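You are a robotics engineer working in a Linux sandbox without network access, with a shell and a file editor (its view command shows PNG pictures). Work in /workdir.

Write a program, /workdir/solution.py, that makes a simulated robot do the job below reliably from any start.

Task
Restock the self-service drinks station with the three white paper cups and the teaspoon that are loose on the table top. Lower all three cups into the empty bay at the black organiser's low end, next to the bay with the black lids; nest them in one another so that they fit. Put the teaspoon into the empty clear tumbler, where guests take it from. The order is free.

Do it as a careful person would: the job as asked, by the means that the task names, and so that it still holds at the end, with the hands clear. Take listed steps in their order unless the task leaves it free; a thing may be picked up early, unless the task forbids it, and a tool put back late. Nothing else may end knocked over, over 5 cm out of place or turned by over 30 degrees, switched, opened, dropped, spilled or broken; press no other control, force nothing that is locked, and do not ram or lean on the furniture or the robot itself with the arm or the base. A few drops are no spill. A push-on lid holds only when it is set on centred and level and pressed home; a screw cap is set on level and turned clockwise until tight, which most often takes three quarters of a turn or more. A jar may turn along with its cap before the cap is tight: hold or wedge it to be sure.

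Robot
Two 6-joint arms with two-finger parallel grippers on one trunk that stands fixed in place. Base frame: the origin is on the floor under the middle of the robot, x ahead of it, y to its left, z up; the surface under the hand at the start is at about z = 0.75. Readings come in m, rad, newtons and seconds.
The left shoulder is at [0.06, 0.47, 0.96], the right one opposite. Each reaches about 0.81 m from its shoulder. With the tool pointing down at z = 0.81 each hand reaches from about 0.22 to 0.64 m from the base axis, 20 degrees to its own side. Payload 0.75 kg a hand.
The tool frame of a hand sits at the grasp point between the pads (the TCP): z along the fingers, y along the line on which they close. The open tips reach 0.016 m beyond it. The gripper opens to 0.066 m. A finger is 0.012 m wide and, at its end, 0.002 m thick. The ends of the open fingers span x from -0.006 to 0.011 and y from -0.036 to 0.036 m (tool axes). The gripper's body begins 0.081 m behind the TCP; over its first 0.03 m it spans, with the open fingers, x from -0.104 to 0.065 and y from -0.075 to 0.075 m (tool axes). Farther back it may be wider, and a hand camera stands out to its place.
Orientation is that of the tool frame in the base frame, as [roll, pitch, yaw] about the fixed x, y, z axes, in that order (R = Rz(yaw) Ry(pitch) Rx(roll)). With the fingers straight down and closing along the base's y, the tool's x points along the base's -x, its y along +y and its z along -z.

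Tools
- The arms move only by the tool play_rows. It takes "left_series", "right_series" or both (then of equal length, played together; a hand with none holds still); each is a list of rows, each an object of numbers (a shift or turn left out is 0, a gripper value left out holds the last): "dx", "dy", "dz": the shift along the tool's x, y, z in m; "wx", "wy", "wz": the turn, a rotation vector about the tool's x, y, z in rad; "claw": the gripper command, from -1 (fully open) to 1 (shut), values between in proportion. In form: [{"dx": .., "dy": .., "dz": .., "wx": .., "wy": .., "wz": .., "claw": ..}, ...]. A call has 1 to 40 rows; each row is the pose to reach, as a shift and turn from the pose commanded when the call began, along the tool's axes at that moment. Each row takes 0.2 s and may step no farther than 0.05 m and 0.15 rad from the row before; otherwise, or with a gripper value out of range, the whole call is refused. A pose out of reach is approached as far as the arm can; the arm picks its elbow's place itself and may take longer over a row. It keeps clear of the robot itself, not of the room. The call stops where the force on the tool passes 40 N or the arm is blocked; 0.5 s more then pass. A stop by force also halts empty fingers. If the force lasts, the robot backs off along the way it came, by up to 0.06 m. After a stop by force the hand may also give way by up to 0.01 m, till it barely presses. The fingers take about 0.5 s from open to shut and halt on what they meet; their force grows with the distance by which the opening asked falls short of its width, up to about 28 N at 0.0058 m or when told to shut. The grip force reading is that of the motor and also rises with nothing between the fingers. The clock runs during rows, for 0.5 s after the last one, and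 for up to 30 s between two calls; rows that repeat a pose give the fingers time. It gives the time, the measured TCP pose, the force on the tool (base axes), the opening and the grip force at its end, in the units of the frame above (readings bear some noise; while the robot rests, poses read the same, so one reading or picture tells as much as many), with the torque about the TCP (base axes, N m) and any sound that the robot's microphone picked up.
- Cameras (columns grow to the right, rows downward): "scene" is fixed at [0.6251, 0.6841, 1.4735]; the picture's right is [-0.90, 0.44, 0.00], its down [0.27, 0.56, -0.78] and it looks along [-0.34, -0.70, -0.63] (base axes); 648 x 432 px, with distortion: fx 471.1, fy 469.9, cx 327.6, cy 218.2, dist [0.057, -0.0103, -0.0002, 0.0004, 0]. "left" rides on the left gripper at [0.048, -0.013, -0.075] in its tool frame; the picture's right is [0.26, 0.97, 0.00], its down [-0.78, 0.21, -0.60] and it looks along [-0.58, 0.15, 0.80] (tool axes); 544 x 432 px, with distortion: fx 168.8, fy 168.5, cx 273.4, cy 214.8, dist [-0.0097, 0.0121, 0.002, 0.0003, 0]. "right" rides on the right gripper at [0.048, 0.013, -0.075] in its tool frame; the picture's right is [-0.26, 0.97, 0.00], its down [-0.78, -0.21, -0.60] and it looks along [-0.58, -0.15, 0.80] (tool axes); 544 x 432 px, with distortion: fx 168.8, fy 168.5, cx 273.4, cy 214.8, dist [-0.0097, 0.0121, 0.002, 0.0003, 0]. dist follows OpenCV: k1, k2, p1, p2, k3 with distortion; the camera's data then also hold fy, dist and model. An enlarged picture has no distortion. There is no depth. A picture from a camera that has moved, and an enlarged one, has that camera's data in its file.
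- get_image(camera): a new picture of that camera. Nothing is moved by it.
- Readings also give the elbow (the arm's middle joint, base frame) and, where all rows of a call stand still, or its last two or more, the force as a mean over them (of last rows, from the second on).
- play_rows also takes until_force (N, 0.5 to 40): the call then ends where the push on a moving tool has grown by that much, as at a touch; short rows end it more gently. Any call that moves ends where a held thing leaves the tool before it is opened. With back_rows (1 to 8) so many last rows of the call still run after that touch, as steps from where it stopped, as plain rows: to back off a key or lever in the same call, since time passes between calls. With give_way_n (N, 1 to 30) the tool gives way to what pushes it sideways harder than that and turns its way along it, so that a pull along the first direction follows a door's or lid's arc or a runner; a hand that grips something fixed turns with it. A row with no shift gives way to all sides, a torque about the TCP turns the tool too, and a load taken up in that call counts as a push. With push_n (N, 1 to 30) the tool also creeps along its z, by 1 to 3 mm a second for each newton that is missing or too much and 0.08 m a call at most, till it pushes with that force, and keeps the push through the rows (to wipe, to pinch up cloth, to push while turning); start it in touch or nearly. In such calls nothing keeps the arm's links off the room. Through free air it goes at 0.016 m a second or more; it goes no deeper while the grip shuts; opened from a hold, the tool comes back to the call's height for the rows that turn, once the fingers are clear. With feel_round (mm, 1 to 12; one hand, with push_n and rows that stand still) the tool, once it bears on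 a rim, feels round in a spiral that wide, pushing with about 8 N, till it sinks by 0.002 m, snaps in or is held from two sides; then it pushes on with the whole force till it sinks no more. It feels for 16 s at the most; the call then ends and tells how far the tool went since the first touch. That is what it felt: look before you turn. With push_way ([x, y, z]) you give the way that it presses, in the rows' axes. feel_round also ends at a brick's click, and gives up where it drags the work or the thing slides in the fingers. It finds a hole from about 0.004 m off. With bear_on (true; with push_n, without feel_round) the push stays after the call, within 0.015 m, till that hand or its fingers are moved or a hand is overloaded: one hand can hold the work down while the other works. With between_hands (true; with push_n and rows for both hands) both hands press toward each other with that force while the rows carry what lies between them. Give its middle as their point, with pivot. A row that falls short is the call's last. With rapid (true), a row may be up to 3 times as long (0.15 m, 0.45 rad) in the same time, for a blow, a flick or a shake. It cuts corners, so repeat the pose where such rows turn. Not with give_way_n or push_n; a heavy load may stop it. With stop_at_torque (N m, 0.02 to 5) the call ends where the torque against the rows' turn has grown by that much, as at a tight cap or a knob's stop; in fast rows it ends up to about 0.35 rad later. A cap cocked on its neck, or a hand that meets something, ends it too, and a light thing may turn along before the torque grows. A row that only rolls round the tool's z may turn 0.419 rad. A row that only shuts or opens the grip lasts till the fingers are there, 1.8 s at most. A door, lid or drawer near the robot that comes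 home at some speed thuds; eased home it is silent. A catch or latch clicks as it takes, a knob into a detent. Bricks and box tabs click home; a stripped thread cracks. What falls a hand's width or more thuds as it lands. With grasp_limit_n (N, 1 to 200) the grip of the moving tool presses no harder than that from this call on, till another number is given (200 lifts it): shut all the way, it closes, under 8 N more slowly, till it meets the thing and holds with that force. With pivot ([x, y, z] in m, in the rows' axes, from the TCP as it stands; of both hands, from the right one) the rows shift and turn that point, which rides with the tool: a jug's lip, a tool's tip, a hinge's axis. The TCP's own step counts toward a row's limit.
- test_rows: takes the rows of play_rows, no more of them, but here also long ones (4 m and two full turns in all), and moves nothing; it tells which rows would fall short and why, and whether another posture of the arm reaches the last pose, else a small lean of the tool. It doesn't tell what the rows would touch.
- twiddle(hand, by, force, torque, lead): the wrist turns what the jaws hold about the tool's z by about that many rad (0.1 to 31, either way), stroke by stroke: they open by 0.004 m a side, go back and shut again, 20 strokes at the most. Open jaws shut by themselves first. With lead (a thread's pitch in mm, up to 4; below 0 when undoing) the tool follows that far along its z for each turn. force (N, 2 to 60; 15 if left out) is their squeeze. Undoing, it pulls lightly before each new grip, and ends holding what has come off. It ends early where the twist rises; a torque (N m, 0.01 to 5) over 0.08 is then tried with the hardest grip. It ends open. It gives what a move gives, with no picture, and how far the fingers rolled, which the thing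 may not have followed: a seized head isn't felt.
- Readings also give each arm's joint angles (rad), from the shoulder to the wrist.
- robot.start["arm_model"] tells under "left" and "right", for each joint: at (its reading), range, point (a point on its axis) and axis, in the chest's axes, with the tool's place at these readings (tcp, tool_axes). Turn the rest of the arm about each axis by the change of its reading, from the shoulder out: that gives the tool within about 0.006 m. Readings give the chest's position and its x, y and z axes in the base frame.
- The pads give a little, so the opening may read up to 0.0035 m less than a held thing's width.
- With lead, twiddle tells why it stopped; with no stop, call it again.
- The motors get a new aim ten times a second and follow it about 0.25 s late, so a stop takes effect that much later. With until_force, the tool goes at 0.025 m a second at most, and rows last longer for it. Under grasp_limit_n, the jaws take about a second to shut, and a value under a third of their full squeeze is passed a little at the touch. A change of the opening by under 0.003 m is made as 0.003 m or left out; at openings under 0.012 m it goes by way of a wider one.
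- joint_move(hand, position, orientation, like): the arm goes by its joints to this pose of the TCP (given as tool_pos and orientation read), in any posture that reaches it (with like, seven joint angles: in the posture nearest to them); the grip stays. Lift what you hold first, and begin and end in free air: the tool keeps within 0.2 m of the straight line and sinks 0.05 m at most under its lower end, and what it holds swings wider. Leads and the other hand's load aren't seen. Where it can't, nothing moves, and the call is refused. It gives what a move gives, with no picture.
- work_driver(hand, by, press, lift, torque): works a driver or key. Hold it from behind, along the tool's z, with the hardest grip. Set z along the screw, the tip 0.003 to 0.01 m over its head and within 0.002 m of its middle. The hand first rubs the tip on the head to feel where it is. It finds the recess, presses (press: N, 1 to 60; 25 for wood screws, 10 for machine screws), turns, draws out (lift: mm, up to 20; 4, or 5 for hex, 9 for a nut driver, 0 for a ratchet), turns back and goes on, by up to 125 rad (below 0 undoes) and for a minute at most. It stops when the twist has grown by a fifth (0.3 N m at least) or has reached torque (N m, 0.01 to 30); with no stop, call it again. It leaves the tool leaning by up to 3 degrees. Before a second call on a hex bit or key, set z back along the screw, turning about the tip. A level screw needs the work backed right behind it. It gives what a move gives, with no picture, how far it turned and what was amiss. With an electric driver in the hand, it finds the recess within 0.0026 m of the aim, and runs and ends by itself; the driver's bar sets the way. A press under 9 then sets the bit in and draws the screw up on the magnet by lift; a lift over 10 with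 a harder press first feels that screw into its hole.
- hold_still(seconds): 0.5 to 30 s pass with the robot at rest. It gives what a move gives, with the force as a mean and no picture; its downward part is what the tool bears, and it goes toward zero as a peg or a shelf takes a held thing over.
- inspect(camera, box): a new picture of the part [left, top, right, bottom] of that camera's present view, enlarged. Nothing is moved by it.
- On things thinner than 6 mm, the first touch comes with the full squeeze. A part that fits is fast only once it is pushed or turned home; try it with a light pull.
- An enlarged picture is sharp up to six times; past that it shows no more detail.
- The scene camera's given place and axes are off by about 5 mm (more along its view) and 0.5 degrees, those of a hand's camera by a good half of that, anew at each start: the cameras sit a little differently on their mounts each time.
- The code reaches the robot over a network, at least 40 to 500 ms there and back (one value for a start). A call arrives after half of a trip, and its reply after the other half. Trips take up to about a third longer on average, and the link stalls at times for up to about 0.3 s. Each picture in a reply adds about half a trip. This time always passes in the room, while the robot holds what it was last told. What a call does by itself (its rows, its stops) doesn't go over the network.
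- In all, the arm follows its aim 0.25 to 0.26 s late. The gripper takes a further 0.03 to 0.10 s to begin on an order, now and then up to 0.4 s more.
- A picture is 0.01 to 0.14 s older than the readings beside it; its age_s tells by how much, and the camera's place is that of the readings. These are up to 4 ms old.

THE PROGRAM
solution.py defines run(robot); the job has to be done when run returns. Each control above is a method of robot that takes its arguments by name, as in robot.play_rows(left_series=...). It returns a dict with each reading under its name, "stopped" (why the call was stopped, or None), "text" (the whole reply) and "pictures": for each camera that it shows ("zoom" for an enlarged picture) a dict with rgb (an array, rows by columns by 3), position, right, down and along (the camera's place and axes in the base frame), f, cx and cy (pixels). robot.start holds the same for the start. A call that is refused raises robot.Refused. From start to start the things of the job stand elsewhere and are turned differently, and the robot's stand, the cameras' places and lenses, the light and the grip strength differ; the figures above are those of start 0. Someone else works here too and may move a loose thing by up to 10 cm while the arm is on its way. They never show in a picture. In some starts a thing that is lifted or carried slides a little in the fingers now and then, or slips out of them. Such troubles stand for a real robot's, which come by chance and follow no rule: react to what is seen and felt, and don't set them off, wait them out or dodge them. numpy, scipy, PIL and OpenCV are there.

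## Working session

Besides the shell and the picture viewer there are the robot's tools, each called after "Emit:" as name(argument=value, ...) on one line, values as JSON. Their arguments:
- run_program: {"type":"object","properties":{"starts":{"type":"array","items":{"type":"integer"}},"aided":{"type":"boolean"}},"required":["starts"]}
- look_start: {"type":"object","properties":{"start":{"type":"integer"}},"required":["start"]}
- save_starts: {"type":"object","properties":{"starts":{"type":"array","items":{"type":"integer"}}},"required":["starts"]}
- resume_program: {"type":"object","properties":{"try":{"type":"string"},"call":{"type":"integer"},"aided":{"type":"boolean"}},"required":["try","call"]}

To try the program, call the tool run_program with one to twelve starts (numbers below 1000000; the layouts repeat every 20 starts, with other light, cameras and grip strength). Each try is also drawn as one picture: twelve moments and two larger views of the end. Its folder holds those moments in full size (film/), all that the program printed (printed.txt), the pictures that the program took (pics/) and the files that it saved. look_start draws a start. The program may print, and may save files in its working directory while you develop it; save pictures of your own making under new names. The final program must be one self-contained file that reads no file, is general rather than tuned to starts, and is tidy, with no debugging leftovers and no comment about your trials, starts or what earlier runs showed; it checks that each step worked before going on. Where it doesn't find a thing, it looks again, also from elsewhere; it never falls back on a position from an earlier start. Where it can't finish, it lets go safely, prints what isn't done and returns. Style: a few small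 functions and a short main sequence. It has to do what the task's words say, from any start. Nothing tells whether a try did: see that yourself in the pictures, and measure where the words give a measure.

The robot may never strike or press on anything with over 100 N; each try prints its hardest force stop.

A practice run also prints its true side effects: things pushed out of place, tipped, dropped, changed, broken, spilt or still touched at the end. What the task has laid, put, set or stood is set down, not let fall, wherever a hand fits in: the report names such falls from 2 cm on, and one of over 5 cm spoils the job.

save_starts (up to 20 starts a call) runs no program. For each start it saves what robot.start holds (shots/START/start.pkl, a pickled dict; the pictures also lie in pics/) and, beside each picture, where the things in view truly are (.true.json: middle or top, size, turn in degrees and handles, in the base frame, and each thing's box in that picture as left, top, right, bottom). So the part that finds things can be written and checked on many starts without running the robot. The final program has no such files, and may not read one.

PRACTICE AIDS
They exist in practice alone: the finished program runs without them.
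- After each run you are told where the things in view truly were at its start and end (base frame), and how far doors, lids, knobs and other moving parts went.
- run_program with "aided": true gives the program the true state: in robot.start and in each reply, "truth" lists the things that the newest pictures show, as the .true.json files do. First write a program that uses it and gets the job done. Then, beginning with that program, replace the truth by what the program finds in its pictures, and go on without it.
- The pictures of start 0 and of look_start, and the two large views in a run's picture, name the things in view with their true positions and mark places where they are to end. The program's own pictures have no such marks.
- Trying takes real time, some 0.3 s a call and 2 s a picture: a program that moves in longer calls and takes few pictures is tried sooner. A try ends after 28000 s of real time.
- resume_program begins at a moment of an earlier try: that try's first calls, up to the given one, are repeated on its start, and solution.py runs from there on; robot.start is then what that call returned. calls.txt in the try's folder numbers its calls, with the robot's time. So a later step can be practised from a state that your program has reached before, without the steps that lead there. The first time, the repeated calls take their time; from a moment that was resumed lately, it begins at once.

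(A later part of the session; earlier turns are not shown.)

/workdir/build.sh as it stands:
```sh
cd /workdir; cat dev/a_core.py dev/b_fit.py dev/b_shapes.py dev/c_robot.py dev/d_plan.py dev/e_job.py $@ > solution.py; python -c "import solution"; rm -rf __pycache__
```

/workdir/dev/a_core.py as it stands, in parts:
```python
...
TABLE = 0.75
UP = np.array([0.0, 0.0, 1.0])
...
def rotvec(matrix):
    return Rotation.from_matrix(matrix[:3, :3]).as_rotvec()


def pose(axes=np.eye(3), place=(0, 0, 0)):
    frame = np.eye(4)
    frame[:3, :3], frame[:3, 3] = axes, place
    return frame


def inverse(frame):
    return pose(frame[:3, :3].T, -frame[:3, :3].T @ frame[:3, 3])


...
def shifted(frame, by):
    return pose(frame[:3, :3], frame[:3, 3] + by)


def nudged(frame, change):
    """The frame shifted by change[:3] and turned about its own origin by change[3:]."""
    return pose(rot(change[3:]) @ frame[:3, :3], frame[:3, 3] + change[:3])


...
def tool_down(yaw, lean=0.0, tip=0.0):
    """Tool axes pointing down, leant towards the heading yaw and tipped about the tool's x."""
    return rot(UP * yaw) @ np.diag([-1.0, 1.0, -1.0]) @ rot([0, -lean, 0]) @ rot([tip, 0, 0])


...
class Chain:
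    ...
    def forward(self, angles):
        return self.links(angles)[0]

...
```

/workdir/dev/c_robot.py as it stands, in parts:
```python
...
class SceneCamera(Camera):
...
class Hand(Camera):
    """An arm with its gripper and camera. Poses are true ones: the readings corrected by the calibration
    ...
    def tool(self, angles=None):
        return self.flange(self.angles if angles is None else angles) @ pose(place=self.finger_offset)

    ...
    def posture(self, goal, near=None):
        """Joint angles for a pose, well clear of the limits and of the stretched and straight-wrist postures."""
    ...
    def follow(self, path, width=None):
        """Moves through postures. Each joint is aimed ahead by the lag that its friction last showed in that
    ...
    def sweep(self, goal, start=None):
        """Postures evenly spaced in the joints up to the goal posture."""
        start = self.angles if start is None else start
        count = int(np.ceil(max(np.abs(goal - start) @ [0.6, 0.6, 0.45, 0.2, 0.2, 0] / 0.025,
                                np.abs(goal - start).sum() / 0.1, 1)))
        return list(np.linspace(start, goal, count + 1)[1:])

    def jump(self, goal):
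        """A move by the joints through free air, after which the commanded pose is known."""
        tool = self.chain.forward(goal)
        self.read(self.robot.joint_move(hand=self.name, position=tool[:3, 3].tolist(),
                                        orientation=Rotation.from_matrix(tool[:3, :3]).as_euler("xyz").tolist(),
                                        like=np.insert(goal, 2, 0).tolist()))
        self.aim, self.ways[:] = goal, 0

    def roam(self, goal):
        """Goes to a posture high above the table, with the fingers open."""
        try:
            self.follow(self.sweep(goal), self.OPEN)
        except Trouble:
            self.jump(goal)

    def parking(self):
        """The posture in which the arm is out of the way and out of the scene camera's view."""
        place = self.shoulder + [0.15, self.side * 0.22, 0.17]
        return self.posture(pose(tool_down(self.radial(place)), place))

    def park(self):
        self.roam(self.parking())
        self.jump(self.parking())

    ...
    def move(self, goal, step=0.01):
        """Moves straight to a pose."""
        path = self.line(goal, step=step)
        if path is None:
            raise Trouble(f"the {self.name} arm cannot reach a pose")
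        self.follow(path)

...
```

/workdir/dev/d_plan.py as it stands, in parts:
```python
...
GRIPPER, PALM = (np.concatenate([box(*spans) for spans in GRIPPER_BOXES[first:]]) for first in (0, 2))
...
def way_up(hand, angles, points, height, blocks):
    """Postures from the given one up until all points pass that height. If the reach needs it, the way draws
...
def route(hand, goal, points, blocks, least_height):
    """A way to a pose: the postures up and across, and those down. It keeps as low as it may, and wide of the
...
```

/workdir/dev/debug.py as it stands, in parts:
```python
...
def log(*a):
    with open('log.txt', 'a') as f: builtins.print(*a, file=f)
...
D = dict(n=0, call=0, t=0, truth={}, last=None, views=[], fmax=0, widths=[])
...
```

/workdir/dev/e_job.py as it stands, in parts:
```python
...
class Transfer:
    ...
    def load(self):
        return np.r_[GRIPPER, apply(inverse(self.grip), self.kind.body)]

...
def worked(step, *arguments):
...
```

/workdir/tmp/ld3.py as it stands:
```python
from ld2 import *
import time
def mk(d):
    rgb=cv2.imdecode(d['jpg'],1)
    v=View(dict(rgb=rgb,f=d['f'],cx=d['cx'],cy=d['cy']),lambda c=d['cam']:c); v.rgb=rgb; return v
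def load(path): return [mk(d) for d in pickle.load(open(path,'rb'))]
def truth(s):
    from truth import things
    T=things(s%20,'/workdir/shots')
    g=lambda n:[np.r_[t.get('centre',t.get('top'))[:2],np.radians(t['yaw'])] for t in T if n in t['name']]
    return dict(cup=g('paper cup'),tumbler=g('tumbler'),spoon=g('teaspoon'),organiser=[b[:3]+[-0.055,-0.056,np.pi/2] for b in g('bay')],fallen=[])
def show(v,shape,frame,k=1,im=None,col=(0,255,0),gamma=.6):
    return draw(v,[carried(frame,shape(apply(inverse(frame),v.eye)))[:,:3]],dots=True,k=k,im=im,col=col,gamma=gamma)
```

```bash
cd /workdir; ls runs | tail -30; d=$(ls -d runs/012*start34*); cat $d/log.txt | cut -c1-260 | tail -90
```

```text
008_start7
009_start1
009_start10
009_start12
009_start13
009_start14
009_start15
009_start16
009_start17
009_start2
009_start5
009_start7
009_start8
010_start14
011_start0
011_start16
011_start17
011_start5
012_start20
012_start21
012_start22
012_start24
012_start26
012_start27
012_start28
012_start32
012_start34
012_start35
012_start38
012_start39
      truth 247 play_rows paper cup [0.597 0.154 1.014] tilt 8 yaw -111.0 [0.941, 1.086]
      truth 248 play_rows paper cup [0.598 0.152 0.981] tilt 8 yaw -111.0 [0.908, 1.055]
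  [21] call 250 cup_rim d [ 0  1  1 10  0  0] at [0.592 0.163 0.9  ] score [0.9] w 0.0014
  [22] call 252 cup d [   1   -1   -2 -150  -24    1] at [0.594 0.16  1.046] score [1.04 1.02] w 0.0014
      truth 253 play_rows paper cup [0.595 0.166 0.976] tilt 0 yaw -111.0 [0.911, 1.042]
      truth 254 play_rows paper cup [0.594 0.161 0.891] tilt 0 yaw -111.0 [0.826, 0.956]
  [23] call 256 cup d [ 0 -1  1 -7  1  0] at [0.591 0.16  0.957] score [0.77 0.75] w 0.0014
      truth 257 play_rows paper cup [0.594 0.164 0.883] tilt 0 yaw -111.0 [0.818, 0.949]
      truth 259 play_rows paper cup [0.594 0.166 0.818] tilt 0 yaw -90.0 [0.753, 0.883]
      truth 259 play_rows paper cup [0.594 0.166 0.856] tilt 1 yaw -110.0 [0.791, 0.922]
  settled [-0.8  1.6 -0.5  1.3 -1.4  5.1]
      truth 260 play_rows paper cup [0.594 0.166 0.853] tilt 0 yaw -110.0 [0.788, 0.918]
  grip 0.022 call 260 w 0.0224 tool [0.549 0.155 0.922] q [ 0.486  0.539  1.356  0.365  0.784 -1.086] F [-4.5, 2.5, -1.4] widths [0.0019, 0.0019, 0.0014, 0.0014, 0.0014, 0.0014, 0.0014, 0.0014, 0.0014]
[24] call 293 t 1037 cpu 28 cups stack [0.592 0.165 0.917] bay [0.591 0.162 0.753] tumbler [ 0.545 -0.224  0.841] spoon [0.227 0.024 0.75 ] Spoon scores [0.62 0.27] [0.99 0.38] [0.85 0.43] [0.84 0.33] [0.84 0.33] 
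  plan teaspoon table right q [ 1.248  0.806  1.308  0.028  0.968 -0.657] tool z [ 0.  0. -1.] at [0.008 0.    0.001] cpu 61
  [25] call 298 spoon d [ 0 -1  0  0  0 -7] at [0.228 0.023 0.75 ] score [1.24] w 0.0197
  [26] call 301 spoon d [0 0 0 0 0 0] at [0.228 0.023 0.75 ] score [1.12] w 0.0197
  settled [ -1.   -4.   -2.  -10.2   3.4   2.3]
      truth 305 play_rows teaspoon [0.229 0.022 0.757] tilt 16 yaw -64.0 [0.746, 0.768]
  grip 0 call 305 w 0.0035 tool [0.228 0.014 0.765] q [ 1.246  0.801  1.325  0.029  0.969 -0.655] F [-4.3, -11.4, 5.1] widths [0.0035]
      truth 306 play_rows teaspoon [0.229 0.02  0.776] tilt 87 yaw -61.0 [0.752, 0.801]
      truth 307 play_rows teaspoon [0.238 0.026 0.757] tilt 13 yaw -51.0 [0.747, 0.768]
  grip 0.022 call 307 w 0.0219 tool [0.227 0.011 0.78 ] q [ 1.248  0.774  1.319  0.022  1.02  -0.651] F [4.0, 11.0, -8.1] widths [0.0]
>> 308 the teaspoon is not seen in the right hand
[27] call 341 t 1224 cpu 31 cups stack [0.592 0.165 0.917] bay [0.591 0.162 0.753] tumbler [ 0.545 -0.224  0.841] spoon [0.233 0.025 0.75 ] Spoon scores [0.6  0.25] [1.   0.36] [0.92 0.45] [0.74 0.31] [0.74 0.31] 
  plan teaspoon table right q [ 1.256  0.839  1.241  0.028  1.002 -0.988] tool z [ 0.  0. -1.] at [-0.004  0.     0.001] cpu 63
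  [28] call 346 spoon d [ 0  0  0  0  0 -3] at [0.233 0.025 0.75 ] score [1.13] w 0.0203
  [29] call 349 spoon d [-1  3  0  0  0 24] at [0.233 0.028 0.75 ] score [1.06] w 0.0203
  grip 0.022 call 354 w 0.0203 tool [0.228 0.035 0.778] q [ 1.258  0.827  1.222  0.029  1.026 -1.007] F [-1.5, -8.2, 4.1] widths []
>> 355 the right arm does not get to its place
[30] call 388 t 1406 cpu 31 cups stack [0.592 0.165 0.917] bay [0.591 0.162 0.753] tumbler [ 0.545 -0.224  0.841] spoon [0.233 0.025 0.75 ] Spoon scores [0.6  0.32] [0.99 0.34] [0.88 0.41] [0.73 0.35] [0.73 0.35] 
  plan teaspoon table right q [ 1.256  0.839  1.242  0.028  1.001 -0.989] tool z [ 0.  0. -1.] at [-0.004  0.     0.001] cpu 66
  [31] call 393 spoon d [ 0  0  0  0  0 -6] at [0.233 0.025 0.75 ] score [1.13] w 0.02
  [32] call 396 spoon d [ 0  3  0  0  0 26] at [0.233 0.028 0.75 ] score [1.05] w 0.02
  grip 0.022 call 401 w 0.023 tool [0.227 0.033 0.78 ] q [ 1.259  0.824  1.223  0.029  1.039 -1.008] F [0.4, 0.8, 4.0] widths []
>> 402 the right arm does not get to its place
[33] call 435 t 1589 cpu 31 cups stack [0.592 0.165 0.917] bay [0.591 0.162 0.753] tumbler [ 0.545 -0.224  0.841] spoon [0.233 0.025 0.75 ] Spoon scores [0.6  0.24] [0.95 0.37] [0.89 0.38] [0.74 0.37] [0.74 0.37] 
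  plan teaspoon table right q [ 1.256  0.839  1.241  0.028  1.002 -0.988] tool z [ 0.  0. -1.] at [-0.004  0.     0.001] cpu 61
  [34] call 440 spoon d [ 0  0  0  0  0 -2] at [0.233 0.025 0.75 ] score [1.15] w 0.02
  [35] call 443 spoon d [ 0  3  0  0  0 20] at [0.233 0.027 0.75 ] score [1.08] w 0.02
  grip 0.022 call 448 w 0.023 tool [0.228 0.032 0.775] q [ 1.257  0.828  1.233  0.027  1.019 -1.008] F [-1.0, -1.6, 4.2] widths []
>> 449 the right arm does not get to its place
[36] call 482 t 1771 cpu 31 cups stack [0.592 0.165 0.917] bay [0.591 0.162 0.753] tumbler [ 0.545 -0.224  0.841] spoon [0.233 0.025 0.75 ] Spoon scores [0.6  0.26] [1.   0.37] [0.86 0.47] [0.74 0.34] [0.74 0.34] 
  plan teaspoon table right q [ 1.256  0.839  1.241  0.028  1.002 -0.989] tool z [ 0.  0. -1.] at [-0.004  0.     0.001] cpu 62
  [37] call 487 spoon d [ 0  0  0  0  0 -7] at [0.233 0.025 0.75 ] score [1.14] w 0.0197
  [38] call 490 spoon d [ 0  2  0  0  0 26] at [0.233 0.027 0.75 ] score [1.13] w 0.0197
  grip 0.022 call 495 w 0.0227 tool [0.227 0.03  0.781] q [ 1.258  0.817  1.233  0.028  1.041 -1.014] F [0.1, -3.7, 4.5] widths []
>> 496 the right arm does not get to its place
[39] call 528 t 1944 cpu 29 cups stack [0.592 0.165 0.917] bay [0.591 0.162 0.753] tumbler [ 0.545 -0.224  0.841] spoon [0.233 0.025 0.75 ] Spoon scores [0.59 0.28] [0.95 0.33] [0.89 0.47] [0.74 0.36] [0.74 0.36] 
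  plan teaspoon table right q [ 1.256  0.839  1.241  0.028  1.002 -0.989] tool z [ 0.  0. -1.] at [-0.004  0.     0.001] cpu 55
  [40] call 533 spoon d [ 0  0  0  0  0 -2] at [0.233 0.025 0.75 ] score [1.12] w 0.0197
  [41] call 536 spoon d [ 0  1  0  0  0 13] at [0.233 0.026 0.75 ] score [1.11] w 0.0197
  settled [-0.3 -0.8  1.3 -3.1  4.6  0.6]
  grip 0 call 540 w 0.0051 tool [0.228 0.031 0.768] q [ 1.255  0.84   1.235  0.031  1.009 -1.002] F [-3.9, -13.1, 6.5] widths [0.0051]
      truth 541 play_rows teaspoon [0.234 0.019 0.768] tilt 11 yaw -51.0 [0.758, 0.779]
      truth 542 inspect teaspoon [0.234 0.021 0.771] tilt 11 yaw -51.0 [0.761, 0.781]
  [42] call 543 spoon d [ -1   1   1  20 -16  -7] at [0.229 0.02  0.764] score [0.68 0.65] w 0.0051
      truth 544 play_rows teaspoon [ 0.303 -0.113  0.822] tilt 11 yaw -177.0 [0.812, 0.832]
      truth 545 play_rows teaspoon [ 0.304 -0.119  0.806] tilt 11 yaw 179.0 [0.797, 0.816]
  [43] call 547 spoon d [ -2   0  -4 117  -1 -15] at [ 0.299 -0.119  0.798] score [0.76 0.7 ] w 0.0051
      truth 548 play_rows teaspoon [ 0.304 -0.12   0.803] tilt 4 yaw 180.0 [0.795, 0.811]
      truth 549 play_rows teaspoon [ 0.305 -0.118  0.795] tilt 4 yaw 180.0 [0.787, 0.803]
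  [44] call 551 spoon d [  1   1   0 103   4 -12] at [ 0.301 -0.118  0.787] score [0.71 0.67] w 0.0051
      truth 552 play_rows teaspoon [ 0.305 -0.12   0.786] tilt 2 yaw -179.0 [0.779, 0.794]
      truth 553 play_rows teaspoon [ 0.302 -0.122  0.773] tilt 2 yaw -179.0 [0.764, 0.781]
      truth 554 play_rows teaspoon [ 0.303 -0.12   0.759] tilt 2 yaw -179.0 [0.751, 0.767]
  settled [-1.2 -0.5 -1.4 -6.8  0.   2.1]
  grip 0.022 call 555 w 0.0219 tool [ 0.307 -0.118  0.77 ] q [ 1.014  0.656  1.617 -0.088  0.984  1.075] F [-9.2, -13.3, 5.1] widths [0.0051, 0.0051, 0.0051, 0.0051, 0.0051, 0.0051, 0.0051, 0.0051]
[45] call 588 t 2152 cpu 25 cups stack [0.592 0.165 0.917] bay [0.591 0.162 0.753] tumbler [ 0.545 -0.224  0.841] spoon [ 0.299 -0.12   0.75 ] Spoon scores [0.6  0.29] [1.   0.36] [0.88 0.45] [0.81 0.4 ] [0.81 0.4 ] 
  plan teaspoon tumbler right q [0.825 0.71  1.544 0.275 1.051 0.71 ] tool z [ 0.296 -0.    -0.955] at [-0.019  0.     0.003] cpu 5
  [46] call 592 spoon d [0 0 0 0 0 4] at [ 0.299 -0.12   0.75 ] score [1.34] w 0.02
  [47] call 595 spoon d [ 0  0  0  0  0 -6] at [ 0.299 -0.12   0.75 ] score [1.35] w 0.02
  settled [-0.2  0.6 -1.3  2.5 -0.2  1.5]
  grip 0 call 599 w 0.0062 tool [ 0.326 -0.12   0.765] q [0.826 0.713 1.544 0.276 1.047 0.71 ] F [3.0, 1.2, 7.4] widths [0.0062]
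  [48] call 602 spoon d [-1  0  0 46 -7 -1] at [ 0.295 -0.122  0.764] score [0.76 0.7 ] w 0.0062
      truth 603 play_rows teaspoon [ 0.542 -0.23   0.952] tilt 66 yaw 145.0 [0.885, 1.02]
      truth 604 play_rows teaspoon [ 0.56  -0.236  0.928] tilt 72 yaw 136.0 [0.859, 0.997]
  [49] call 606 tumbler_rim d [0 0 0 0 0 0] at [ 0.545 -0.224  0.841] score [0.97] w 0.0059
  [50] call 608 spoon d [  1  -2   2 -33 -14 -26] at [ 0.56  -0.243  0.925] score [0.73 0.69] w 0.0059
      truth 609 play_rows teaspoon [ 0.558 -0.23   0.919] tilt 69 yaw 135.0 [0.851, 0.987]
      truth 610 play_rows teaspoon [ 0.558 -0.231  0.867] tilt 69 yaw 135.0 [0.799, 0.935]
  [51] call 612 spoon d [ 0  0  1  6 -2  4] at [ 0.558 -0.238  0.863] score [0.66 0.63] w 0.0059
      truth 613 play_rows teaspoon [ 0.559 -0.23   0.858] tilt 69 yaw 135.0 [0.79, 0.926]
      truth 614 play_rows teaspoon [ 0.557 -0.232  0.84 ] tilt 70 yaw 138.0 [0.772, 0.909]
      truth 615 play_rows teaspoon [ 0.558 -0.229  0.832] tilt 69 yaw 136.0 [0.764, 0.9]
  settled [-0.2  2.   1.1  4.   1.1  4.8]
      truth 616 play_rows teaspoon [ 0.558 -0.233  0.817] tilt 54 yaw 133.0 [0.756, 0.879]
  grip 0.022 call 616 w 0.0219 tool [ 0.554 -0.231  0.858] q [ 0.734  0.779  1.286 -0.911  1.181  1.967] F [-5.4, -2.8, 4.3] widths [0.0062, 0.0059, 0.0059, 0.0059, 0.0059, 0.0059, 0.0059, 0.0059]
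[52] call 650 t 2360 cpu 44 cups stack [0.592 0.165 0.917] bay [0.591 0.162 0.753] tumbler [ 0.545 -0.225  0.841] spoon [ 0.556 -0.238  0.812] Spoon scores [0.61 0.24] [0.96 0.37] [0.89 0.37] [0.4  0.37] [0.79 0.77] [0.79 0.77] 
>> 650 Done.
```

```bash
cd /workdir; d=$(ls -d runs/012*start34*); ls $d | head -80; sed -n 344,356p $d/calls.txt | cut -c1-400; head -3 $d/log.txt | cut -c1-300; cat tmp/p2.py; cat tmp/v1.py
```

```text
001_survey.pkl
002_cup.pkl
003_cup.pkl
004_cup.pkl
005_organiser.pkl
006_cup.pkl
007_cup.pkl
008_survey.pkl
009_cup.pkl
010_survey.pkl
011_cup.pkl
012_cup.pkl
013_cup.pkl
014_cup_rim.pkl
015_cup.pkl
016_cup.pkl
017_survey.pkl
018_cup.pkl
019_cup.pkl
020_cup.pkl
021_cup_rim.pkl
022_cup.pkl
023_cup.pkl
024_survey.pkl
025_spoon.pkl
026_spoon.pkl
027_survey.pkl
028_spoon.pkl
029_spoon.pkl
030_survey.pkl
031_spoon.pkl
032_spoon.pkl
033_survey.pkl
034_spoon.pkl
035_spoon.pkl
036_survey.pkl
037_spoon.pkl
038_spoon.pkl
039_survey.pkl
040_spoon.pkl
041_spoon.pkl
042_spoon.pkl
043_spoon.pkl
044_spoon.pkl
045_survey.pkl
046_spoon.pkl
047_spoon.pkl
048_spoon.pkl
049_tumbler_rim.pkl
050_spoon.pkl
051_spoon.pkl
052_survey.pkl
cal.pk
calls.txt
film
film.png
log.txt
pics
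printed.txt
solution.py
344 1275.2 s play_rows
345 1275.5 s inspect
346 1276.0 s inspect
347 1279.9 s play_rows
348 1280.2 s inspect
349 1280.7 s inspect
350 1282.6 s play_rows
351 1284.2 s play_rows
352 1285.2 s play_rows
353 1286.2 s play_rows
354 1287.8 s play_rows
355 1289.8 s play_rows
356 1295.0 s play_rows
      truth 1 joint_move paper cup [0.407 0.131 0.815] tilt 0 yaw -15.0 [0.75, 0.88]
      truth 1 joint_move front left organiser bay [0.596 0.163 0.753] tilt None yaw -90.0 None
      truth 1 joint_move paper cup [0.341 0.307 0.815] tilt 0 yaw -55.0 [0.75, 0.88]
from ld3 import *
class R: start=pickle.load(open('/workdir/shots/0/start.pkl','rb'))
H=[Hand(R,'left'),Hand(R,'right')]
def layout(s):
    T=truth(s); L=Layout.__new__(Layout)
    o=T['organiser'][0]; L.organiser=pose(place=[*o[:2],.75]); L.bay=BAYS[0]; L.floor=apply(L.organiser,L.bay); L.tumbler=pose(place=[*T['tumbler'][0][:2],.841]); L.cups=[pose(place=[*c[:2],.879]) for c in T['cup']]; L.stack=None
    L.spoon=pose(rot(UP*T['spoon'][0][2]),[*T['spoon'][0][:2],.75]); L.spoon_placed=False; L.spoon_kind=Spoon
    return L
def sim(L,tag,verbose=True):
    for k in range(8):
        if not L.undone(): return True
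        t0=time.time(); X=next_transfer(None,H,L); t1=time.time()-t0
        if X is None: print(tag,'no plan',round(t1)); return False
        h,g,f=X.hand,X.grip,X.frame
        try:
            h.angles=h.parking(); r0=route(h,shifted(f@g,X.kind.approach(f)),GRIPPER,X.blocks,TABLE+.155)
            q=h.angles=h.posture(shifted(f@g,0.025*UP))
            sc,t=best_release(h,g,X.place,X.blocks)
            r=route(h,shifted(t@np.eye(4),X.place.rise*UP),X.load(),X.blocks,TABLE+.06)
            h.angles=h.posture(shifted(t,.04*UP)); up=way_up(h,h.angles,GRIPPER,TABLE+.24,X.blocks)
            e=t@inverse(g)
            if verbose or X.place.frame is None or up is None: print(tag,X.kind.name,X.place.name,h.name,g[:3,2],g[0,0].round(1),apply(g,[.0037,0,.016])[0].round(3),q,h.posture(t),round(sc,2),'tilt',np.arccos(-e[2,0]).round(2),'minelbow',min(a[2] for a in sum(r,[])+sum(r0,[])).round(2),'carry',np.array([apply(h.tool(a),X.load())[:,2].min()-TABLE for a in sum(r,[])])[::4],'minx',min(h.tool(a)[0,3] for a in sum(r,[])).round(2),'NOUP' if up is None else '',round(t1,1),flush=True)
        except Trouble as e: print(tag,X.kind.name,e); return False
        if X.kind is Cup:
            L.cups=[c for c in L.cups if c is not f]
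            if X.place.frame is None: L.cups.append(pose(place=[*e[:2,3],.879]))
            else: L.stack=pose(place=L.floor+(.129+.016*L.stacked())*UP)
        else: L.spoon=e; L.spoon_placed=X.place.frame is not None
if __name__=='__main__':
    for s in map(int,sys.argv[1:]):
        L=layout(s)
        if s>2: L.cups=[]; L.stack=pose(place=L.floor+.161*UP)
        sim(L,s)
from ld3 import *
def L(path):
    d=pickle.load(open(path,'rb')); d['views']=[mk(x) for x in d['views']]; return d
import glob
def G(run,n): return L(glob.glob(f'/workdir/runs/{run}/{n:03d}_*.pkl')[0])
if __name__=='__main__':
    ims=[]
    for a in sys.argv[1:]:
        r,s,n=a.split(':'); run=f'{int(r):03d}_start{s}'; d=G(run,int(n))
        name=os.path.basename(glob.glob(f'/workdir/runs/{run}/{int(n):03d}_*.pkl')[0])[4:-4]
        for v in d['views']:
            ims.append(show(v,globals()[name],d['new']) if 'new' in d else draw(v,[]))
    ims=[cv2.resize(i,None,fx=380/i.shape[0],fy=380/i.shape[0],interpolation=cv2.INTER_AREA) for i in ims]
    mont(ims,4 if len(ims)>4 else 2)
```

```bash
cd /workdir; cat dev/exp6.py dev/exp5.py; cat tmp/ld3.py; cat dev/exp7.py
```

```text
def run(robot):
    hand = Hand(robot, "left")
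    hand.jump(hand.parking())
    hand.roam(hand.posture(pose(tool_down(-1.2), [0.28, 0.05, 1.0])))
    hand.grip(0.02)
    origin = inverse(hand.chain.forward(hand.aim))
    first = True
    for yaw, lean, tip in ((-1.57, 0, 0), (-1.57, 0, 0.2), (-1.57, 0, -0.2), (-1.57, 0.3, 0), (0, 0, 0), (0, 0.3, 0), (-1.2, 0, 0)):
        out = []
        for x in (0.24, 0.22, 0.21, 0.20, 0.19, 0.18, 0.16, 0.13):
            rows = []
            for z in (0.95, 0.80, 0.767):
                step = origin @ pose(tool_down(yaw, lean, tip), [x, 0.05, z])
                rows.append(dict(zip(("dx", "dy", "dz", "wx", "wy", "wz"), map(float, np.r_[step[:3, 3], rotvec(step)]))))
            text = robot.test_rows(left_series=rows)["text"]
            with open("log.txt", "a") as f: print(yaw, lean, tip, x, text[:420].replace("\n", " "), file=f)


def run(robot):
    import pickle
    log = []
    hands = [Hand(robot, "left"), Hand(robot, "right")]
    class P:
        start = robot.start
        def joint_move(self, **k): return robot.joint_move(**k)
        def play_rows(self, **k):
            self.last = robot.play_rows(**k); return self.last
    proxy = P()
    _play = Hand.play
    def play(self, aims, width=None):
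        before = self.angles; a0 = self.aim
        try: _play(self, aims, width)
        finally: log.append(dict(hand=self.name, before=before, a0=a0, aims=np.array(aims), angles=self.angles, ways=self.ways.copy(), tag=tag[0], goal=tag[1], F=proxy.last[self.name + '_ft_force'], t=proxy.last['t']))
    Hand.play = play
    tag = ['', None]
    for hand in hands:
        hand.robot = proxy
        hand.jump(parked(hand))
    rng = np.random.default_rng(1)
    Q = dict(left=[[0.86, 0.30, 1.55, -0.45, 1.0, 0.85], [0.56, 0.55, 1.0, -0.1, 1.15, 0.1], [1.2, -0.15, 2.2, -0.6, 1.0, 1.3], [0.85, 0.8, 0.75, -0.6, 0.6, 0.7]],
             right=[[0.99, 0.5, 1.3, -0.16, 1.2, 1.15], [0.76, 0.65, 1.2, -1.2, 0.85, 1.8], [0.3, 0.5, 1.7, 1.8, 1.0, -2.5]])
    for hand in hands:
        for q in Q[hand.name]:
            tag[:] = 'travel', None
            base = hand.tool(np.array(q))
            if base[2, 3] < 0.95: base = shifted(base, UP * (0.95 - base[2, 3]))
            goal = hand.posture(base, np.array(q))
            if goal is None: continue
            try:
                hand.follow(hand.sweep(goal))
                for k in range(4):
                    g = nudged(base, np.r_[rng.normal(0, .004, 3), rng.normal(0, .02, 3)])
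                    tag[:] = 'fine', hand.posture(g, goal)
                    if tag[1] is None: continue
                    hand.move(g, within=0.0007)
                    if k == 1:
                        tag[0] = 'hold'; hand.play([hand.aim] * 5)
            except Trouble as t:
                print(t); hand.jump(goal)
        tag[:] = 'travel', None
        hand.follow(hand.sweep(parked(hand)))
    pickle.dump(log, open('lag.pkl', 'wb'))
from ld2 import *
import time
def mk(d):
    rgb=cv2.imdecode(d['jpg'],1)
    v=View(dict(rgb=rgb,f=d['f'],cx=d['cx'],cy=d['cy']),lambda c=d['cam']:c); v.rgb=rgb; return v
def load(path): return [mk(d) for d in pickle.load(open(path,'rb'))]
def truth(s):
    from truth import things
    T=things(s%20,'/workdir/shots')
    g=lambda n:[np.r_[t.get('centre',t.get('top'))[:2],np.radians(t['yaw'])] for t in T if n in t['name']]
    return dict(cup=g('paper cup'),tumbler=g('tumbler'),spoon=g('teaspoon'),organiser=[b[:3]+[-0.055,-0.056,np.pi/2] for b in g('bay')],fallen=[])
def show(v,shape,frame,k=1,im=None,col=(0,255,0),gamma=.6):
    return draw(v,[carried(frame,shape(apply(inverse(frame),v.eye)))[:,:3]],dots=True,k=k,im=im,col=col,gamma=gamma)


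def spoon_truth():
    return [t for t in D['last'].get('truth', []) if t['name'] == 'teaspoon']
class Spot:
    name, frame, rise = 'table', None, 0.05
    def targets(self): return Spoon.resting(np.array([0.37, -0.07, TABLE + 0.002]))
def _run(robot):
    scene, hands = SceneCamera(robot), [Hand(robot, "left"), Hand(robot, "right")]
    calibrate(scene, hands)
    layout = survey(scene, hands, None)
    def true_frame():
        robot.get_image(camera='scene'); t = spoon_truth()
        if not t: return None, None
        t = t[0]; return pose(rot(UP * np.radians(t['yaw'])), [*t['centre'][:2], TABLE]), t
    f0, _ = true_frame(); off = layout.spoon[:3, 3] - f0[:3, 3]; log('offset', off)
    rng = np.random.default_rng(int(abs(off[0]) * 1e6))
    for k in range(10):
        f, t = true_frame(); log('TRUE', k, t and (t['centre'], t['tilt'], t['yaw'], t['foot_top_z']))
        if f is None or t['centre'][2] < 0.7: break
        if t['tilt'] > 35:
            survey(scene, hands, layout.bay); log('FLIPPED', t)
            h = hands[1]; c = np.array(t['centre']) + off; views = []
            for yaw, lean, d in product((0, 1.2, -1.2), (0.0, 0.5), (0.08,)):
                q = h.posture(pose(tool_down(h.radial(c) + yaw, lean), c + d * UP))
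                if q is not None and clearance(apply(h.tool(q), GRIPPER), layout.blocks()) > 0.03:
                    if worked(lambda: h.follow(sum(route(h, h.tool(q), GRIPPER, layout.blocks(), TABLE + 0.155), []))):
                        views += h.look_at(c + circle(0.08))
            views += scene.look_at(c + circle(0.08)); _save('flipped', views, truth=t, off=off)
            break
        T = Transfer(scene, hands, layout.blocks(), Spoon, shifted(f, off), Spot())
        if T.hand is None: log('no grip'); break
        log('  grip at', apply(T.grip, [.0037, 0, .016]), T.grip[:3, 2])
        if not worked(T.pick_up):
            worked(T.rise); T.hand.park(); continue
        h = T.hand; ok = False
        for _ in range(60):
            tilt, z = rng.choice([1.5, 1.2, 0.9, 0.55]), rng.uniform(0.05, 0.14)
            axes = rot(UP * rng.uniform(0, 6.3)) @ rot([0, np.pi / 2 - tilt, 0]) @ rot([rng.uniform(-.3, .3), 0, 0])
            goal = pose(axes, np.array([0.38, -0.07, TABLE + z]) - axes @ SPOON_TIP * [0, 0, 1]) @ T.grip
            if ease(h, goal, 0.01 * UP, T.load(), T.blocks) > 0: ok = True; break
        if ok and worked(lambda: h.follow(sum(route(h, goal, T.load(), T.blocks, TABLE + 0.06), []))):
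            worked(T.check_grip); log('  DROP tilt', tilt, 'z', round(z, 2))
        worked(h.grip, 0.022); worked(T.rise); h.park()
```

```bash
cd /workdir; cat > dev/exp8.py <<'EOF'


def _run(robot):
    scene, hands = SceneCamera(robot), [Hand(robot, "left"), Hand(robot, "right")]
    cal = pickle.load(open('/workdir/runs/012_start34/cal.pk', 'rb'))
    for h, (e, f) in zip(hands, cal[1:]): h.error, h.finger_offset = e, f
    for h in hands: h.jump(h.parking())
    h = hands[1]
    h.roam(h.posture(pose(tool_down(0), [0.34, -0.08, 1.05]))); h.park()
    _play = Hand.play
    def play(self, aims, width=None):
        origin = inverse(self.chain.forward(self.aim)); step = origin @ self.chain.forward(aims[-1])
        t = robot.test_rows(right_series=[dict(zip(("dx", "dy", "dz", "wx", "wy", "wz"), map(float, np.r_[step[:3, 3], rotvec(step)])))])['text']
        _play(self, aims, width)
        log('play', len(aims), 'aim', self.aim, 'got', self.angles, 'lag', self.aim - self.angles, 'ways', self.ways, 'tool', self.tool()[:3, 3], D['last']['right_ft_force'])
        log('     ', t[:200].replace('\n', ' '), '|', D['last']['text'][:200].replace('\n', ' '))
    Hand.play = play
    goal0 = h.tool(np.array([1.256, 0.839, 1.241, 0.028, 1.002, -0.988]))
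    blocks = [(pose(place=[0, 0, 0.834]), [0.168, 1], 0)]
    for dx in (0, 0.03):
        base = shifted(goal0, [dx, 0, 0.014 * 0])
        log('=== goal', base[:3, 3])
        for leg in route(h, shifted(base, 0.03 * UP), GRIPPER, blocks, TABLE + 0.155): h.follow(leg, 0.03)
        goal = nudged(base, np.r_[0, 0.003, 0, 0, 0, 0.025])
        log('goal q', h.posture(goal))
        h.move(shifted(goal, 0.75 * 0.03 * UP), step=0.004)
        worked(h.settle, goal, 0.03 * UP)
        for k in range(3): h.move(goal)
        h.follow(way_up(h, h.angles, GRIPPER, TABLE + 0.24, blocks)); h.park()
EOF
sh build.sh dev/debug.py dev/exp8.py
```

```text
(no output)
```

Emit:
run_program(starts=[34])

```text
start 34: the program ran to its end; ended at 44 s after 8 calls; force stops 0; side effects: none; picture: runs/013_start34/film.png
truly, at the start (base frame, m): paper cup middle [0.407, 0.131, 0.815], turned -15.0 degrees; front left organiser bay top [0.596, 0.163, 0.753], turned -90.0 degrees; paper cup middle [0.341, 0.307, 0.815], turned -55.0 degrees; paper cup middle [0.275, 0.157, 0.815], turned 8.0 degrees; teaspoon middle [0.232, 0.023, 0.757], turned -70.0 degrees; tumbler middle [0.55, -0.223, 0.796], turned 33.0 degrees; cup lid middle [0.596, 0.037, 0.791], turned 120.0 degrees; cup lid middle [0.596, 0.037, 0.785], turned 30.0 degrees; cup lid middle [0.596, 0.037, 0.779], turned -60.0 degrees; cup lid middle [0.313, 0.481, 0.779], turned -115.0 degrees
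truly, at the end (base frame, m): paper cup middle [0.407, 0.131, 0.815], turned -15.0 degrees; front left organiser bay top [0.596, 0.163, 0.753], turned -90.0 degrees; paper cup middle [0.341, 0.307, 0.815], turned -55.0 degrees; paper cup middle [0.275, 0.157, 0.815], turned 8.0 degrees; teaspoon middle [0.232, 0.023, 0.757], turned -70.0 degrees; tumbler middle [0.55, -0.223, 0.796], turned 33.0 degrees; sponge middle [0.285, -0.82, 0.766]; cup lid middle [0.313, 0.481, 0.779], turned -115.0 degrees; cup lid middle [0.313, 0.481, 0.773], turned 178.0 degrees; cup lid middle [0.313, 0.481, 0.767], turned 110.0 degrees; plastic bag middle [0.38, 0.497, 0.773]; cup lid middle [0.44, 0.509, 0.785], turned -48.0 degrees; cup lid middle [0.44, 0.509, 0.779], turned -115.0 degrees
8 Traceback (most recent call last):
  File "solution.py", line 1290, in run
    try: _run(Proxy(robot))
         ~~~~^^^^^^^^^^^^^^
  File "solution.py", line 1314, in _run
    for leg in route(h, shifted(base, 0.03 * UP), GRIPPER, blocks, TABLE + 0.155): h.follow(leg, 0.03)
                                                                                   ~~~~~~~~^^^^^^^^^^^
  File "solution.py", line 636, in follow
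    self.play(aims, width)
    ~~~~~~~~~^^^^^^^^^^^^^
  File "solution.py", line 1304, in play
    t = robot.test_rows(right_series=[dict(zip(("dx", "dy", "dz", "wx", "wy", "wz"), map(float, np.r_[step[:3, 3], rotvec(step)])))])['text']
        ~~~~~~~~~~~~~~~^^^^^^^^^^^^^^^^^^^^^^^^^^^^^^^^^^^^^^^^^^^^^^^^^^^^^^^^^^^^^^^^^^^^^^^^^^^^^^^^^^^^^^^^^^^^^^^^^^^^^^^^^^^^^^
  File "solution.py", line 1233, in call
    f = np.linalg.norm(reply[h + '_ft_force'])
                       ~~~~~^^^^^^^^^^^^^^^^^
KeyError: 'right_ft_force'
```

```bash
cd /workdir; sed -i 's/robot.test_rows/robot.r.test_rows/' dev/exp8.py; sh build.sh dev/debug.py dev/exp8.py
```

```text
(no output)
```

Emit:
run_program(starts=[34], aided=true)

```text
start 34: the program ran to its end; ended at 110 s after 41 calls; force stops 0; side effects: none; picture: runs/014_start34/film.png
truly, at the start (base frame, m): paper cup middle [0.407, 0.131, 0.815], turned -15.0 degrees; front left organiser bay top [0.596, 0.163, 0.753], turned -90.0 degrees; paper cup middle [0.341, 0.307, 0.815], turned -55.0 degrees; paper cup middle [0.275, 0.157, 0.815], turned 8.0 degrees; teaspoon middle [0.232, 0.023, 0.757], turned -70.0 degrees; tumbler middle [0.55, -0.223, 0.796], turned 33.0 degrees; cup lid middle [0.596, 0.037, 0.791], turned 120.0 degrees; cup lid middle [0.596, 0.037, 0.785], turned 30.0 degrees; cup lid middle [0.596, 0.037, 0.779], turned -60.0 degrees; cup lid middle [0.313, 0.481, 0.779], turned -115.0 degrees
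truly, at the end (base frame, m): paper cup middle [0.407, 0.131, 0.815], turned -15.0 degrees; front left organiser bay top [0.596, 0.163, 0.753], turned -90.0 degrees; paper cup middle [0.341, 0.307, 0.815], turned -55.0 degrees; paper cup middle [0.275, 0.157, 0.815], turned 8.0 degrees; teaspoon middle [0.232, 0.023, 0.757], turned -70.0 degrees; tumbler middle [0.55, -0.223, 0.796], turned 33.0 degrees; cup lid middle [0.515, -0.675, 0.758], turned 10.0 degrees; cup lid middle [0.515, -0.8, 0.758], turned -60.0 degrees; cup lid middle [0.313, 0.481, 0.779], turned -115.0 degrees; cup lid middle [0.313, 0.481, 0.773], turned 178.0 degrees; cup lid middle [0.313, 0.481, 0.767], turned 110.0 degrees; plastic bag middle [0.38, 0.497, 0.773]; cup lid middle [0.44, 0.509, 0.785], turned -48.0 degrees
15 the right arm does not get to its place
23 Traceback (most recent call last):
  File "solution.py", line 616, in play
    reply = self.robot.play_rows(**{self.name + "_series": rows})
  File "solution.py", line 1229, in call
    reply = getattr(self.r, name)(**kw)
           ~~~~~~~~~~~~^^
Refused: row 1 steps farther than a row can; nothing moved

During handling of the above exception, another exception occurred:

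Traceback (most recent call last):
  File "solution.py", line 1290, in run
    try: _run(Proxy(robot))
         ~~~~^^^^^^^^^^^^^^
  File "solution.py", line 1314, in _run
    for leg in route(h, shifted(base, 0.03 * UP), GRIPPER, blocks, TABLE + 0.155): h.follow(leg, 0.03)
                                                                                   ~~~~~~~~^^^^^^^^^^^
  File "solution.py", line 636, in follow
    self.play(aims, width)
    ~~~~~~~~~^^^^^^^^^^^^^
  File "solution.py", line 1305, in play
    _play(self, aims, width)
    ~~~~~^^^^^^^^^^^^^^^^^^^
  File "solution.py", line 618, in play
    raise Trouble(f"the {self.name} arm refused a move: {refusal}")
<run_path>.Trouble: the right arm refused a move: row 1 steps farther than a row can; nothing moved
```

```bash
cd /workdir; grep -v truth runs/014_start34/log.txt | cut -c1-330
```

```text
=== goal [0.228 0.031 0.767]
play 40 aim [-0.046  0.108  1.373  0.027  1.588 -0.416] got [-0.047  0.115  1.385  0.028  1.589 -0.409] lag [ 0.001 -0.006 -0.012 -0.001 -0.001 -0.007] ways [ 1  1 -1  1 -1 -1] tool [ 0.457 -0.484  1.072] [-18.8, 0.4, -10.0]
      every row is in reach | t: 52.3 left_tool_pos: [0.2105, 0.6951, 1.1234] left_orientation: [3.119, -0.004, -2.138] left_ft_force: [1.7, 1.1, 0.1] left_torque: [0.0, 0.0, 0.0] left_width: 0.0659 left_grasp_force: 0.1 left_join
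play 40 aim [ 0.931  0.5    1.138  0.026  1.426 -0.851] got [ 0.93   0.502  1.16   0.022  1.425 -0.844] lag [ 0.    -0.002 -0.022  0.004  0.001 -0.007] ways [ 1  1 -1  1 -1 -1] tool [ 0.362 -0.071  0.965] [-13.4, -19.8, -4.1]
      every row is in reach | t: 61.5 left_tool_pos: [0.2104, 0.695, 1.1237] left_orientation: [3.119, -0.002, -2.138] left_ft_force: [0.7, 1.8, 0.7] left_torque: [-0.03, 0.0, -0.02] left_width: 0.0659 left_grasp_force: 0.0 left_j
play 14 aim [ 1.255  0.637  1.047  0.032  1.374 -0.995] got [ 1.25   0.64   1.065  0.031  1.377 -0.997] lag [ 0.005 -0.003 -0.018  0.    -0.003  0.002] ways [ 1  1 -1  1 -1 -1] tool [0.23  0.031 0.922] [-5.4, -17.2, -1.4]
      every row is in reach | t: 65.3 left_tool_pos: [0.2104, 0.695, 1.1238] left_orientation: [3.119, -0.002, -2.138] left_ft_force: [0.8, 1.5, 0.9] left_torque: [0.02, 0.0, -0.01] left_width: 0.0659 left_grasp_force: 0.1 left_jo
play 14 aim [ 1.261  0.783  1.239  0.027  1.06  -0.987] got [ 1.256  0.779  1.239  0.032  1.069 -0.996] lag [ 0.005  0.004 -0.    -0.004 -0.009  0.008] ways [ 1  1  1 -1 -1  1] tool [0.227 0.029 0.799] [1.9, 5.6, 4.8]
      every row is in reach | t: 69.0 left_tool_pos: [0.2103, 0.6949, 1.1239] left_orientation: [3.119, -0.002, -2.138] left_ft_force: [1.6, 1.0, 0.9] left_torque: [-0.01, -0.02, 0.01] left_width: 0.0659 left_grasp_force: 0.1 left
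goal q [ 1.258  0.848  1.222  0.028  1.011 -1.011]
play 4 aim [ 1.262  0.813  1.199  0.024  1.047 -1.009] got [ 1.258  0.813  1.213  0.022  1.054 -1.003] lag [ 0.004  0.    -0.014  0.002 -0.007 -0.006] ways [ 1  1 -1 -1 -1 -1] tool [0.229 0.035 0.788] [-7.2, -23.1, 4.3]
      every row is in reach | t: 70.9 left_tool_pos: [0.2103, 0.6949, 1.1239] left_orientation: [3.119, -0.002, -2.138] left_ft_force: [0.5, 1.5, 0.1] left_torque: [0.02, -0.01, 0.06] left_width: 0.0659 left_grasp_force: 0.0 left_
play 4 aim [ 1.256  0.827  1.22   0.028  1.028 -1.017] got [ 1.26   0.816  1.207  0.021  1.053 -1.004] lag [-0.004  0.011  0.013  0.007 -0.024 -0.013] ways [-1  1  1  1 -1 -1] tool [0.229 0.037 0.788] [-0.8, -5.7, 5.5]
      right hand would fall short: row 1 (row 1: the arm would meet the robot's body; short by 0.009 m and 0.017 rad; no clear posture reaches the last pose from here; it does with the tool turned by [0.017 | t: 72.2 left_tool_pos: [0.2103, 0.6949, 1.1239] left_orientation: [3.119, -0.002, -2.138] left_ft_force: [1.3, 1.6, 0.2] 
play 7 aim [ 1.254  0.859  1.235  0.035  0.987 -1.024] got [ 1.26   0.816  1.208  0.021  1.052 -1.004] lag [-0.006  0.043  0.028  0.015 -0.065 -0.02 ] ways [-1  1  1  1 -1 -1] tool [0.229 0.037 0.788] [-0.6, -4.1, 4.3]
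      right hand would fall short: row 1 (row 1: the arm would meet the robot's body; short by 0.021 m and 0.0 rad; no clear posture reaches the last pose from here; it does with the tool turned by [0.017,  | t: 73.5 left_tool_pos: [0.2106, 0.6949, 1.1238] left_orientation: [3.119, -0.002, -2.138] left_ft_force: [1.4, 1.3, 0.0] 
play 4 aim [ 1.252  0.892  1.25   0.043  0.951 -1.032] got [ 1.26   0.815  1.211  0.021  1.05  -1.003] lag [-0.009  0.077  0.039  0.022 -0.099 -0.028] ways [-1  1  1  1 -1 -1] tool [0.229 0.036 0.788] [-1.9, -4.1, 5.5]
      right hand would fall short: row 1 (row 1: the arm would meet the robot's body; short by 0.021 m and 0.017 rad; no clear posture reaches the last pose from here; it does with the tool turned by [0.017 | t: 74.8 left_tool_pos: [0.2106, 0.6949, 1.1238] left_orientation: [3.119, -0.002, -2.138] left_ft_force: [1.0, 1.6, 0.1] 
>> 15 the right arm does not get to its place
play 4 aim [ 1.249  0.908  1.261  0.05   0.951 -1.039] got [ 1.26   0.815  1.211  0.021  1.05  -1.006] lag [-0.011  0.093  0.05   0.029 -0.098 -0.034] ways [-1  1  1  1 -1 -1] tool [0.229 0.036 0.788] [-0.7, -4.2, 4.0]
      right hand would fall short: row 1 (row 1: the arm would meet the robot's body; short by 0.014 m and 0.035 rad; no clear posture reaches the last pose from here; it does with the tool turned by [0.017 | t: 76.1 left_tool_pos: [0.2106, 0.6948, 1.1238] left_orientation: [3.119, -0.002, -2.138] left_ft_force: [1.0, 1.4, 0.2] 
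play 4 aim [ 1.247  0.908  1.272  0.057  0.951 -1.045] got [ 1.26   0.816  1.211  0.03   1.063 -1.016] lag [-0.013  0.093  0.061  0.027 -0.112 -0.029] ways [-1  1  1  1 -1 -1] tool [0.227 0.034 0.787] [2.6, 7.9, 1.5]
      right hand would fall short: row 1 (row 1: the arm would meet the robot's body; short by 0.005 m and 0.017 rad; no clear posture reaches the last pose from here; it does with the tool turned by [0.017 | t: 77.8 left_tool_pos: [0.2106, 0.6948, 1.1239] left_orientation: [3.119, -0.002, -2.138] left_ft_force: [1.1, 1.2, 0.0] 
play 4 aim [ 1.245  0.908  1.282  0.03   0.951 -1.003] got [ 1.259  0.816  1.226  0.01   1.065 -0.979] lag [-0.014  0.093  0.056  0.02  -0.113 -0.024] ways [-1  1  1 -1 -1  1] tool [0.229 0.028 0.783] [3.3, 12.7, 0.0]
      every row is in reach | t: 79.7 left_tool_pos: [0.2105, 0.6948, 1.1239] left_orientation: [3.119, -0.002, -2.138] left_ft_force: [0.5, 1.7, 0.3] left_torque: [0.0, 0.01, 0.01] left_width: 0.0659 left_grasp_force: 0.0 left_jo
play 24 aim [ 1.206  0.445  1.051  0.037  1.564 -1.054] got [ 1.237  0.512  0.775  0.014  1.77  -1.017] lag [-0.031 -0.067  0.275  0.023 -0.206 -0.036] ways [-1 -1 -1  1  1 -1] tool [ 0.229 -0.002  1.073] [-3.5, -6.7, -10.6]
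      every row is in reach | t: 85.7 left_tool_pos: [0.2097, 0.6942, 1.125] left_orientation: [3.117, -0.005, -2.138] left_ft_force: [-3.0, -2.4, -3.4] left_torque: [0.17, -0.18, -0.08] left_width: 0.0659 left_grasp_force: 0.1 le
play 40 aim [ 0.227  0.105  1.207  0.042  1.696 -0.594] got [ 0.223  0.164  0.958  0.08   1.882 -0.579] lag [ 0.004 -0.058  0.248 -0.038 -0.185 -0.015] ways [-1 -1  1  1 -1  1] tool [ 0.448 -0.369  1.177] [23.6, 5.4, 17.1]
      every row is in reach | t: 94.8 left_tool_pos: [0.2099, 0.6943, 1.1255] left_orientation: [3.117, -0.004, -2.138] left_ft_force: [-0.9, -1.4, -1.7] left_torque: [0.06, -0.09, -0.02] left_width: 0.0659 left_grasp_force: 0.1 l
=== goal [0.258 0.031 0.767]
play 40 aim [-0.064  0.203  1.419 -0.014  1.541 -0.474] got [-0.069  0.201  1.436 -0.011  1.543 -0.475] lag [ 0.005  0.003 -0.016 -0.003 -0.002  0.001] ways [ 1  1 -1  1 -1 -1] tool [ 0.463 -0.501  1.023] [-17.8, 0.6, -6.5]
      every row is in reach | t: 109.6 left_tool_pos: [0.2097, 0.6942, 1.1249] left_orientation: [3.116, -0.006, -2.138] left_ft_force: [0.1, 1.0, 0.8] left_torque: [-0.02, 0.0, -0.05] left_width: 0.0659 left_grasp_force: 0.1 left
>> 23 Traceback (most recent call last):
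  File "solution.py", line 616, in play
    reply = self.robot.play_rows(**{self.name + "_series": rows})
  File "solution.py", line 1229, in call
    reply = getattr(self.r, name)(**kw)
           ~~~~~~~~~~~~^^
Refused: row 1 steps farther than a row can; nothing moved

During handling of the above exception, another exception occurred:

Traceback (most recent call last):
  File "solution.py", line 1290, in run
    try: _run(Proxy(robot))
         ~~~~^^^^^^^^^^^^^^
  File "solution.py", line 1314, in _run
    for leg in route(h, shifted(base, 0.03 * UP), GRIPPER, blocks, TABLE + 0.155): h.follow(leg, 0.03)
                                                                                   ~~~~~~~~^^^^^^^^^^^
  File "solution.py", line 636, in follow
    self.play(aims, width)
    ~~~~~~~~~^^^^^^^^^^^^^
  File "solution.py", line 1305, in play
    _play(self, aims, width)
    ~~~~~^^^^^^^^^^^^^^^^^^^
  File "solution.py", line 618, in play
    raise Trouble(f"the {self.name} arm refused a move: {refusal}")
<run_path>.Trouble: the right arm refused a move: row 1 steps farther than a row can; nothing moved
```

```bash
cd /workdir; cat > dev/exp8.py <<'EOF'


def _run(robot):
    scene, hands = SceneCamera(robot), [Hand(robot, "left"), Hand(robot, "right")]
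    cal = pickle.load(open('/workdir/runs/012_start34/cal.pk', 'rb'))
    for h, (e, f) in zip(hands, cal[1:]): h.error, h.finger_offset = e, f
    for h in hands: h.jump(h.parking())
    h = hands[1]
    def rows(aims):
        origin = inverse(h.chain.forward(h.aim))
        return [dict(zip(("dx", "dy", "dz", "wx", "wy", "wz"), map(float, np.r_[s[:3, 3], rotvec(s)]))) for s in (origin @ h.chain.forward(a) for a in aims)]
    goal0 = h.tool(np.array([1.256, 0.839, 1.241, 0.028, 1.002, -0.988]))
    goal = nudged(goal0, np.r_[0, 0.003, 0, 0, 0, 0.025])
    for d in ([0, 0, 0], [0.005, 0, 0], [0.01, 0, 0], [0, -0.005, 0], [0, -0.01, 0], [0, -0.02, 0], [0, 0, 0.02], [0, 0, 0.04], [0, 0, 0.08], [0, 0, 0.15], [0, 0.02, 0.15]):
        g = shifted(goal, d); q = h.posture(g)
        t0 = time.time(); r = robot.r.test_rows(right_series=rows([q]))
        log('ONE', d, round(time.time() - t0, 2), {k: v for k, v in r.items() if k != 'truth'})
        path = h.sweep(h.posture(shifted(g, 0.15 * UP)))[::-8][::-1] + [q]
        t0 = time.time(); r = robot.r.test_rows(right_series=rows(path))
        log('PATH', d, len(path), round(time.time() - t0, 2), r['text'])
    blocks = [(pose(place=[0, 0, 0.834]), [0.168, 1], 0)]
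    for leg in route(h, shifted(goal0, 0.03 * UP), GRIPPER, blocks, TABLE + 0.155): h.follow(leg, 0.03)
    h.move(goal, step=0.004)
    log({k: v for k, v in D['last'].items() if k not in ('pictures', 'truth')})
    h.move(goal, step=0.004)
    log({k: v for k, v in D['last'].items() if k not in ('pictures', 'truth')})
EOF
sh build.sh dev/debug.py dev/exp8.py
```

```text
(no output)
```

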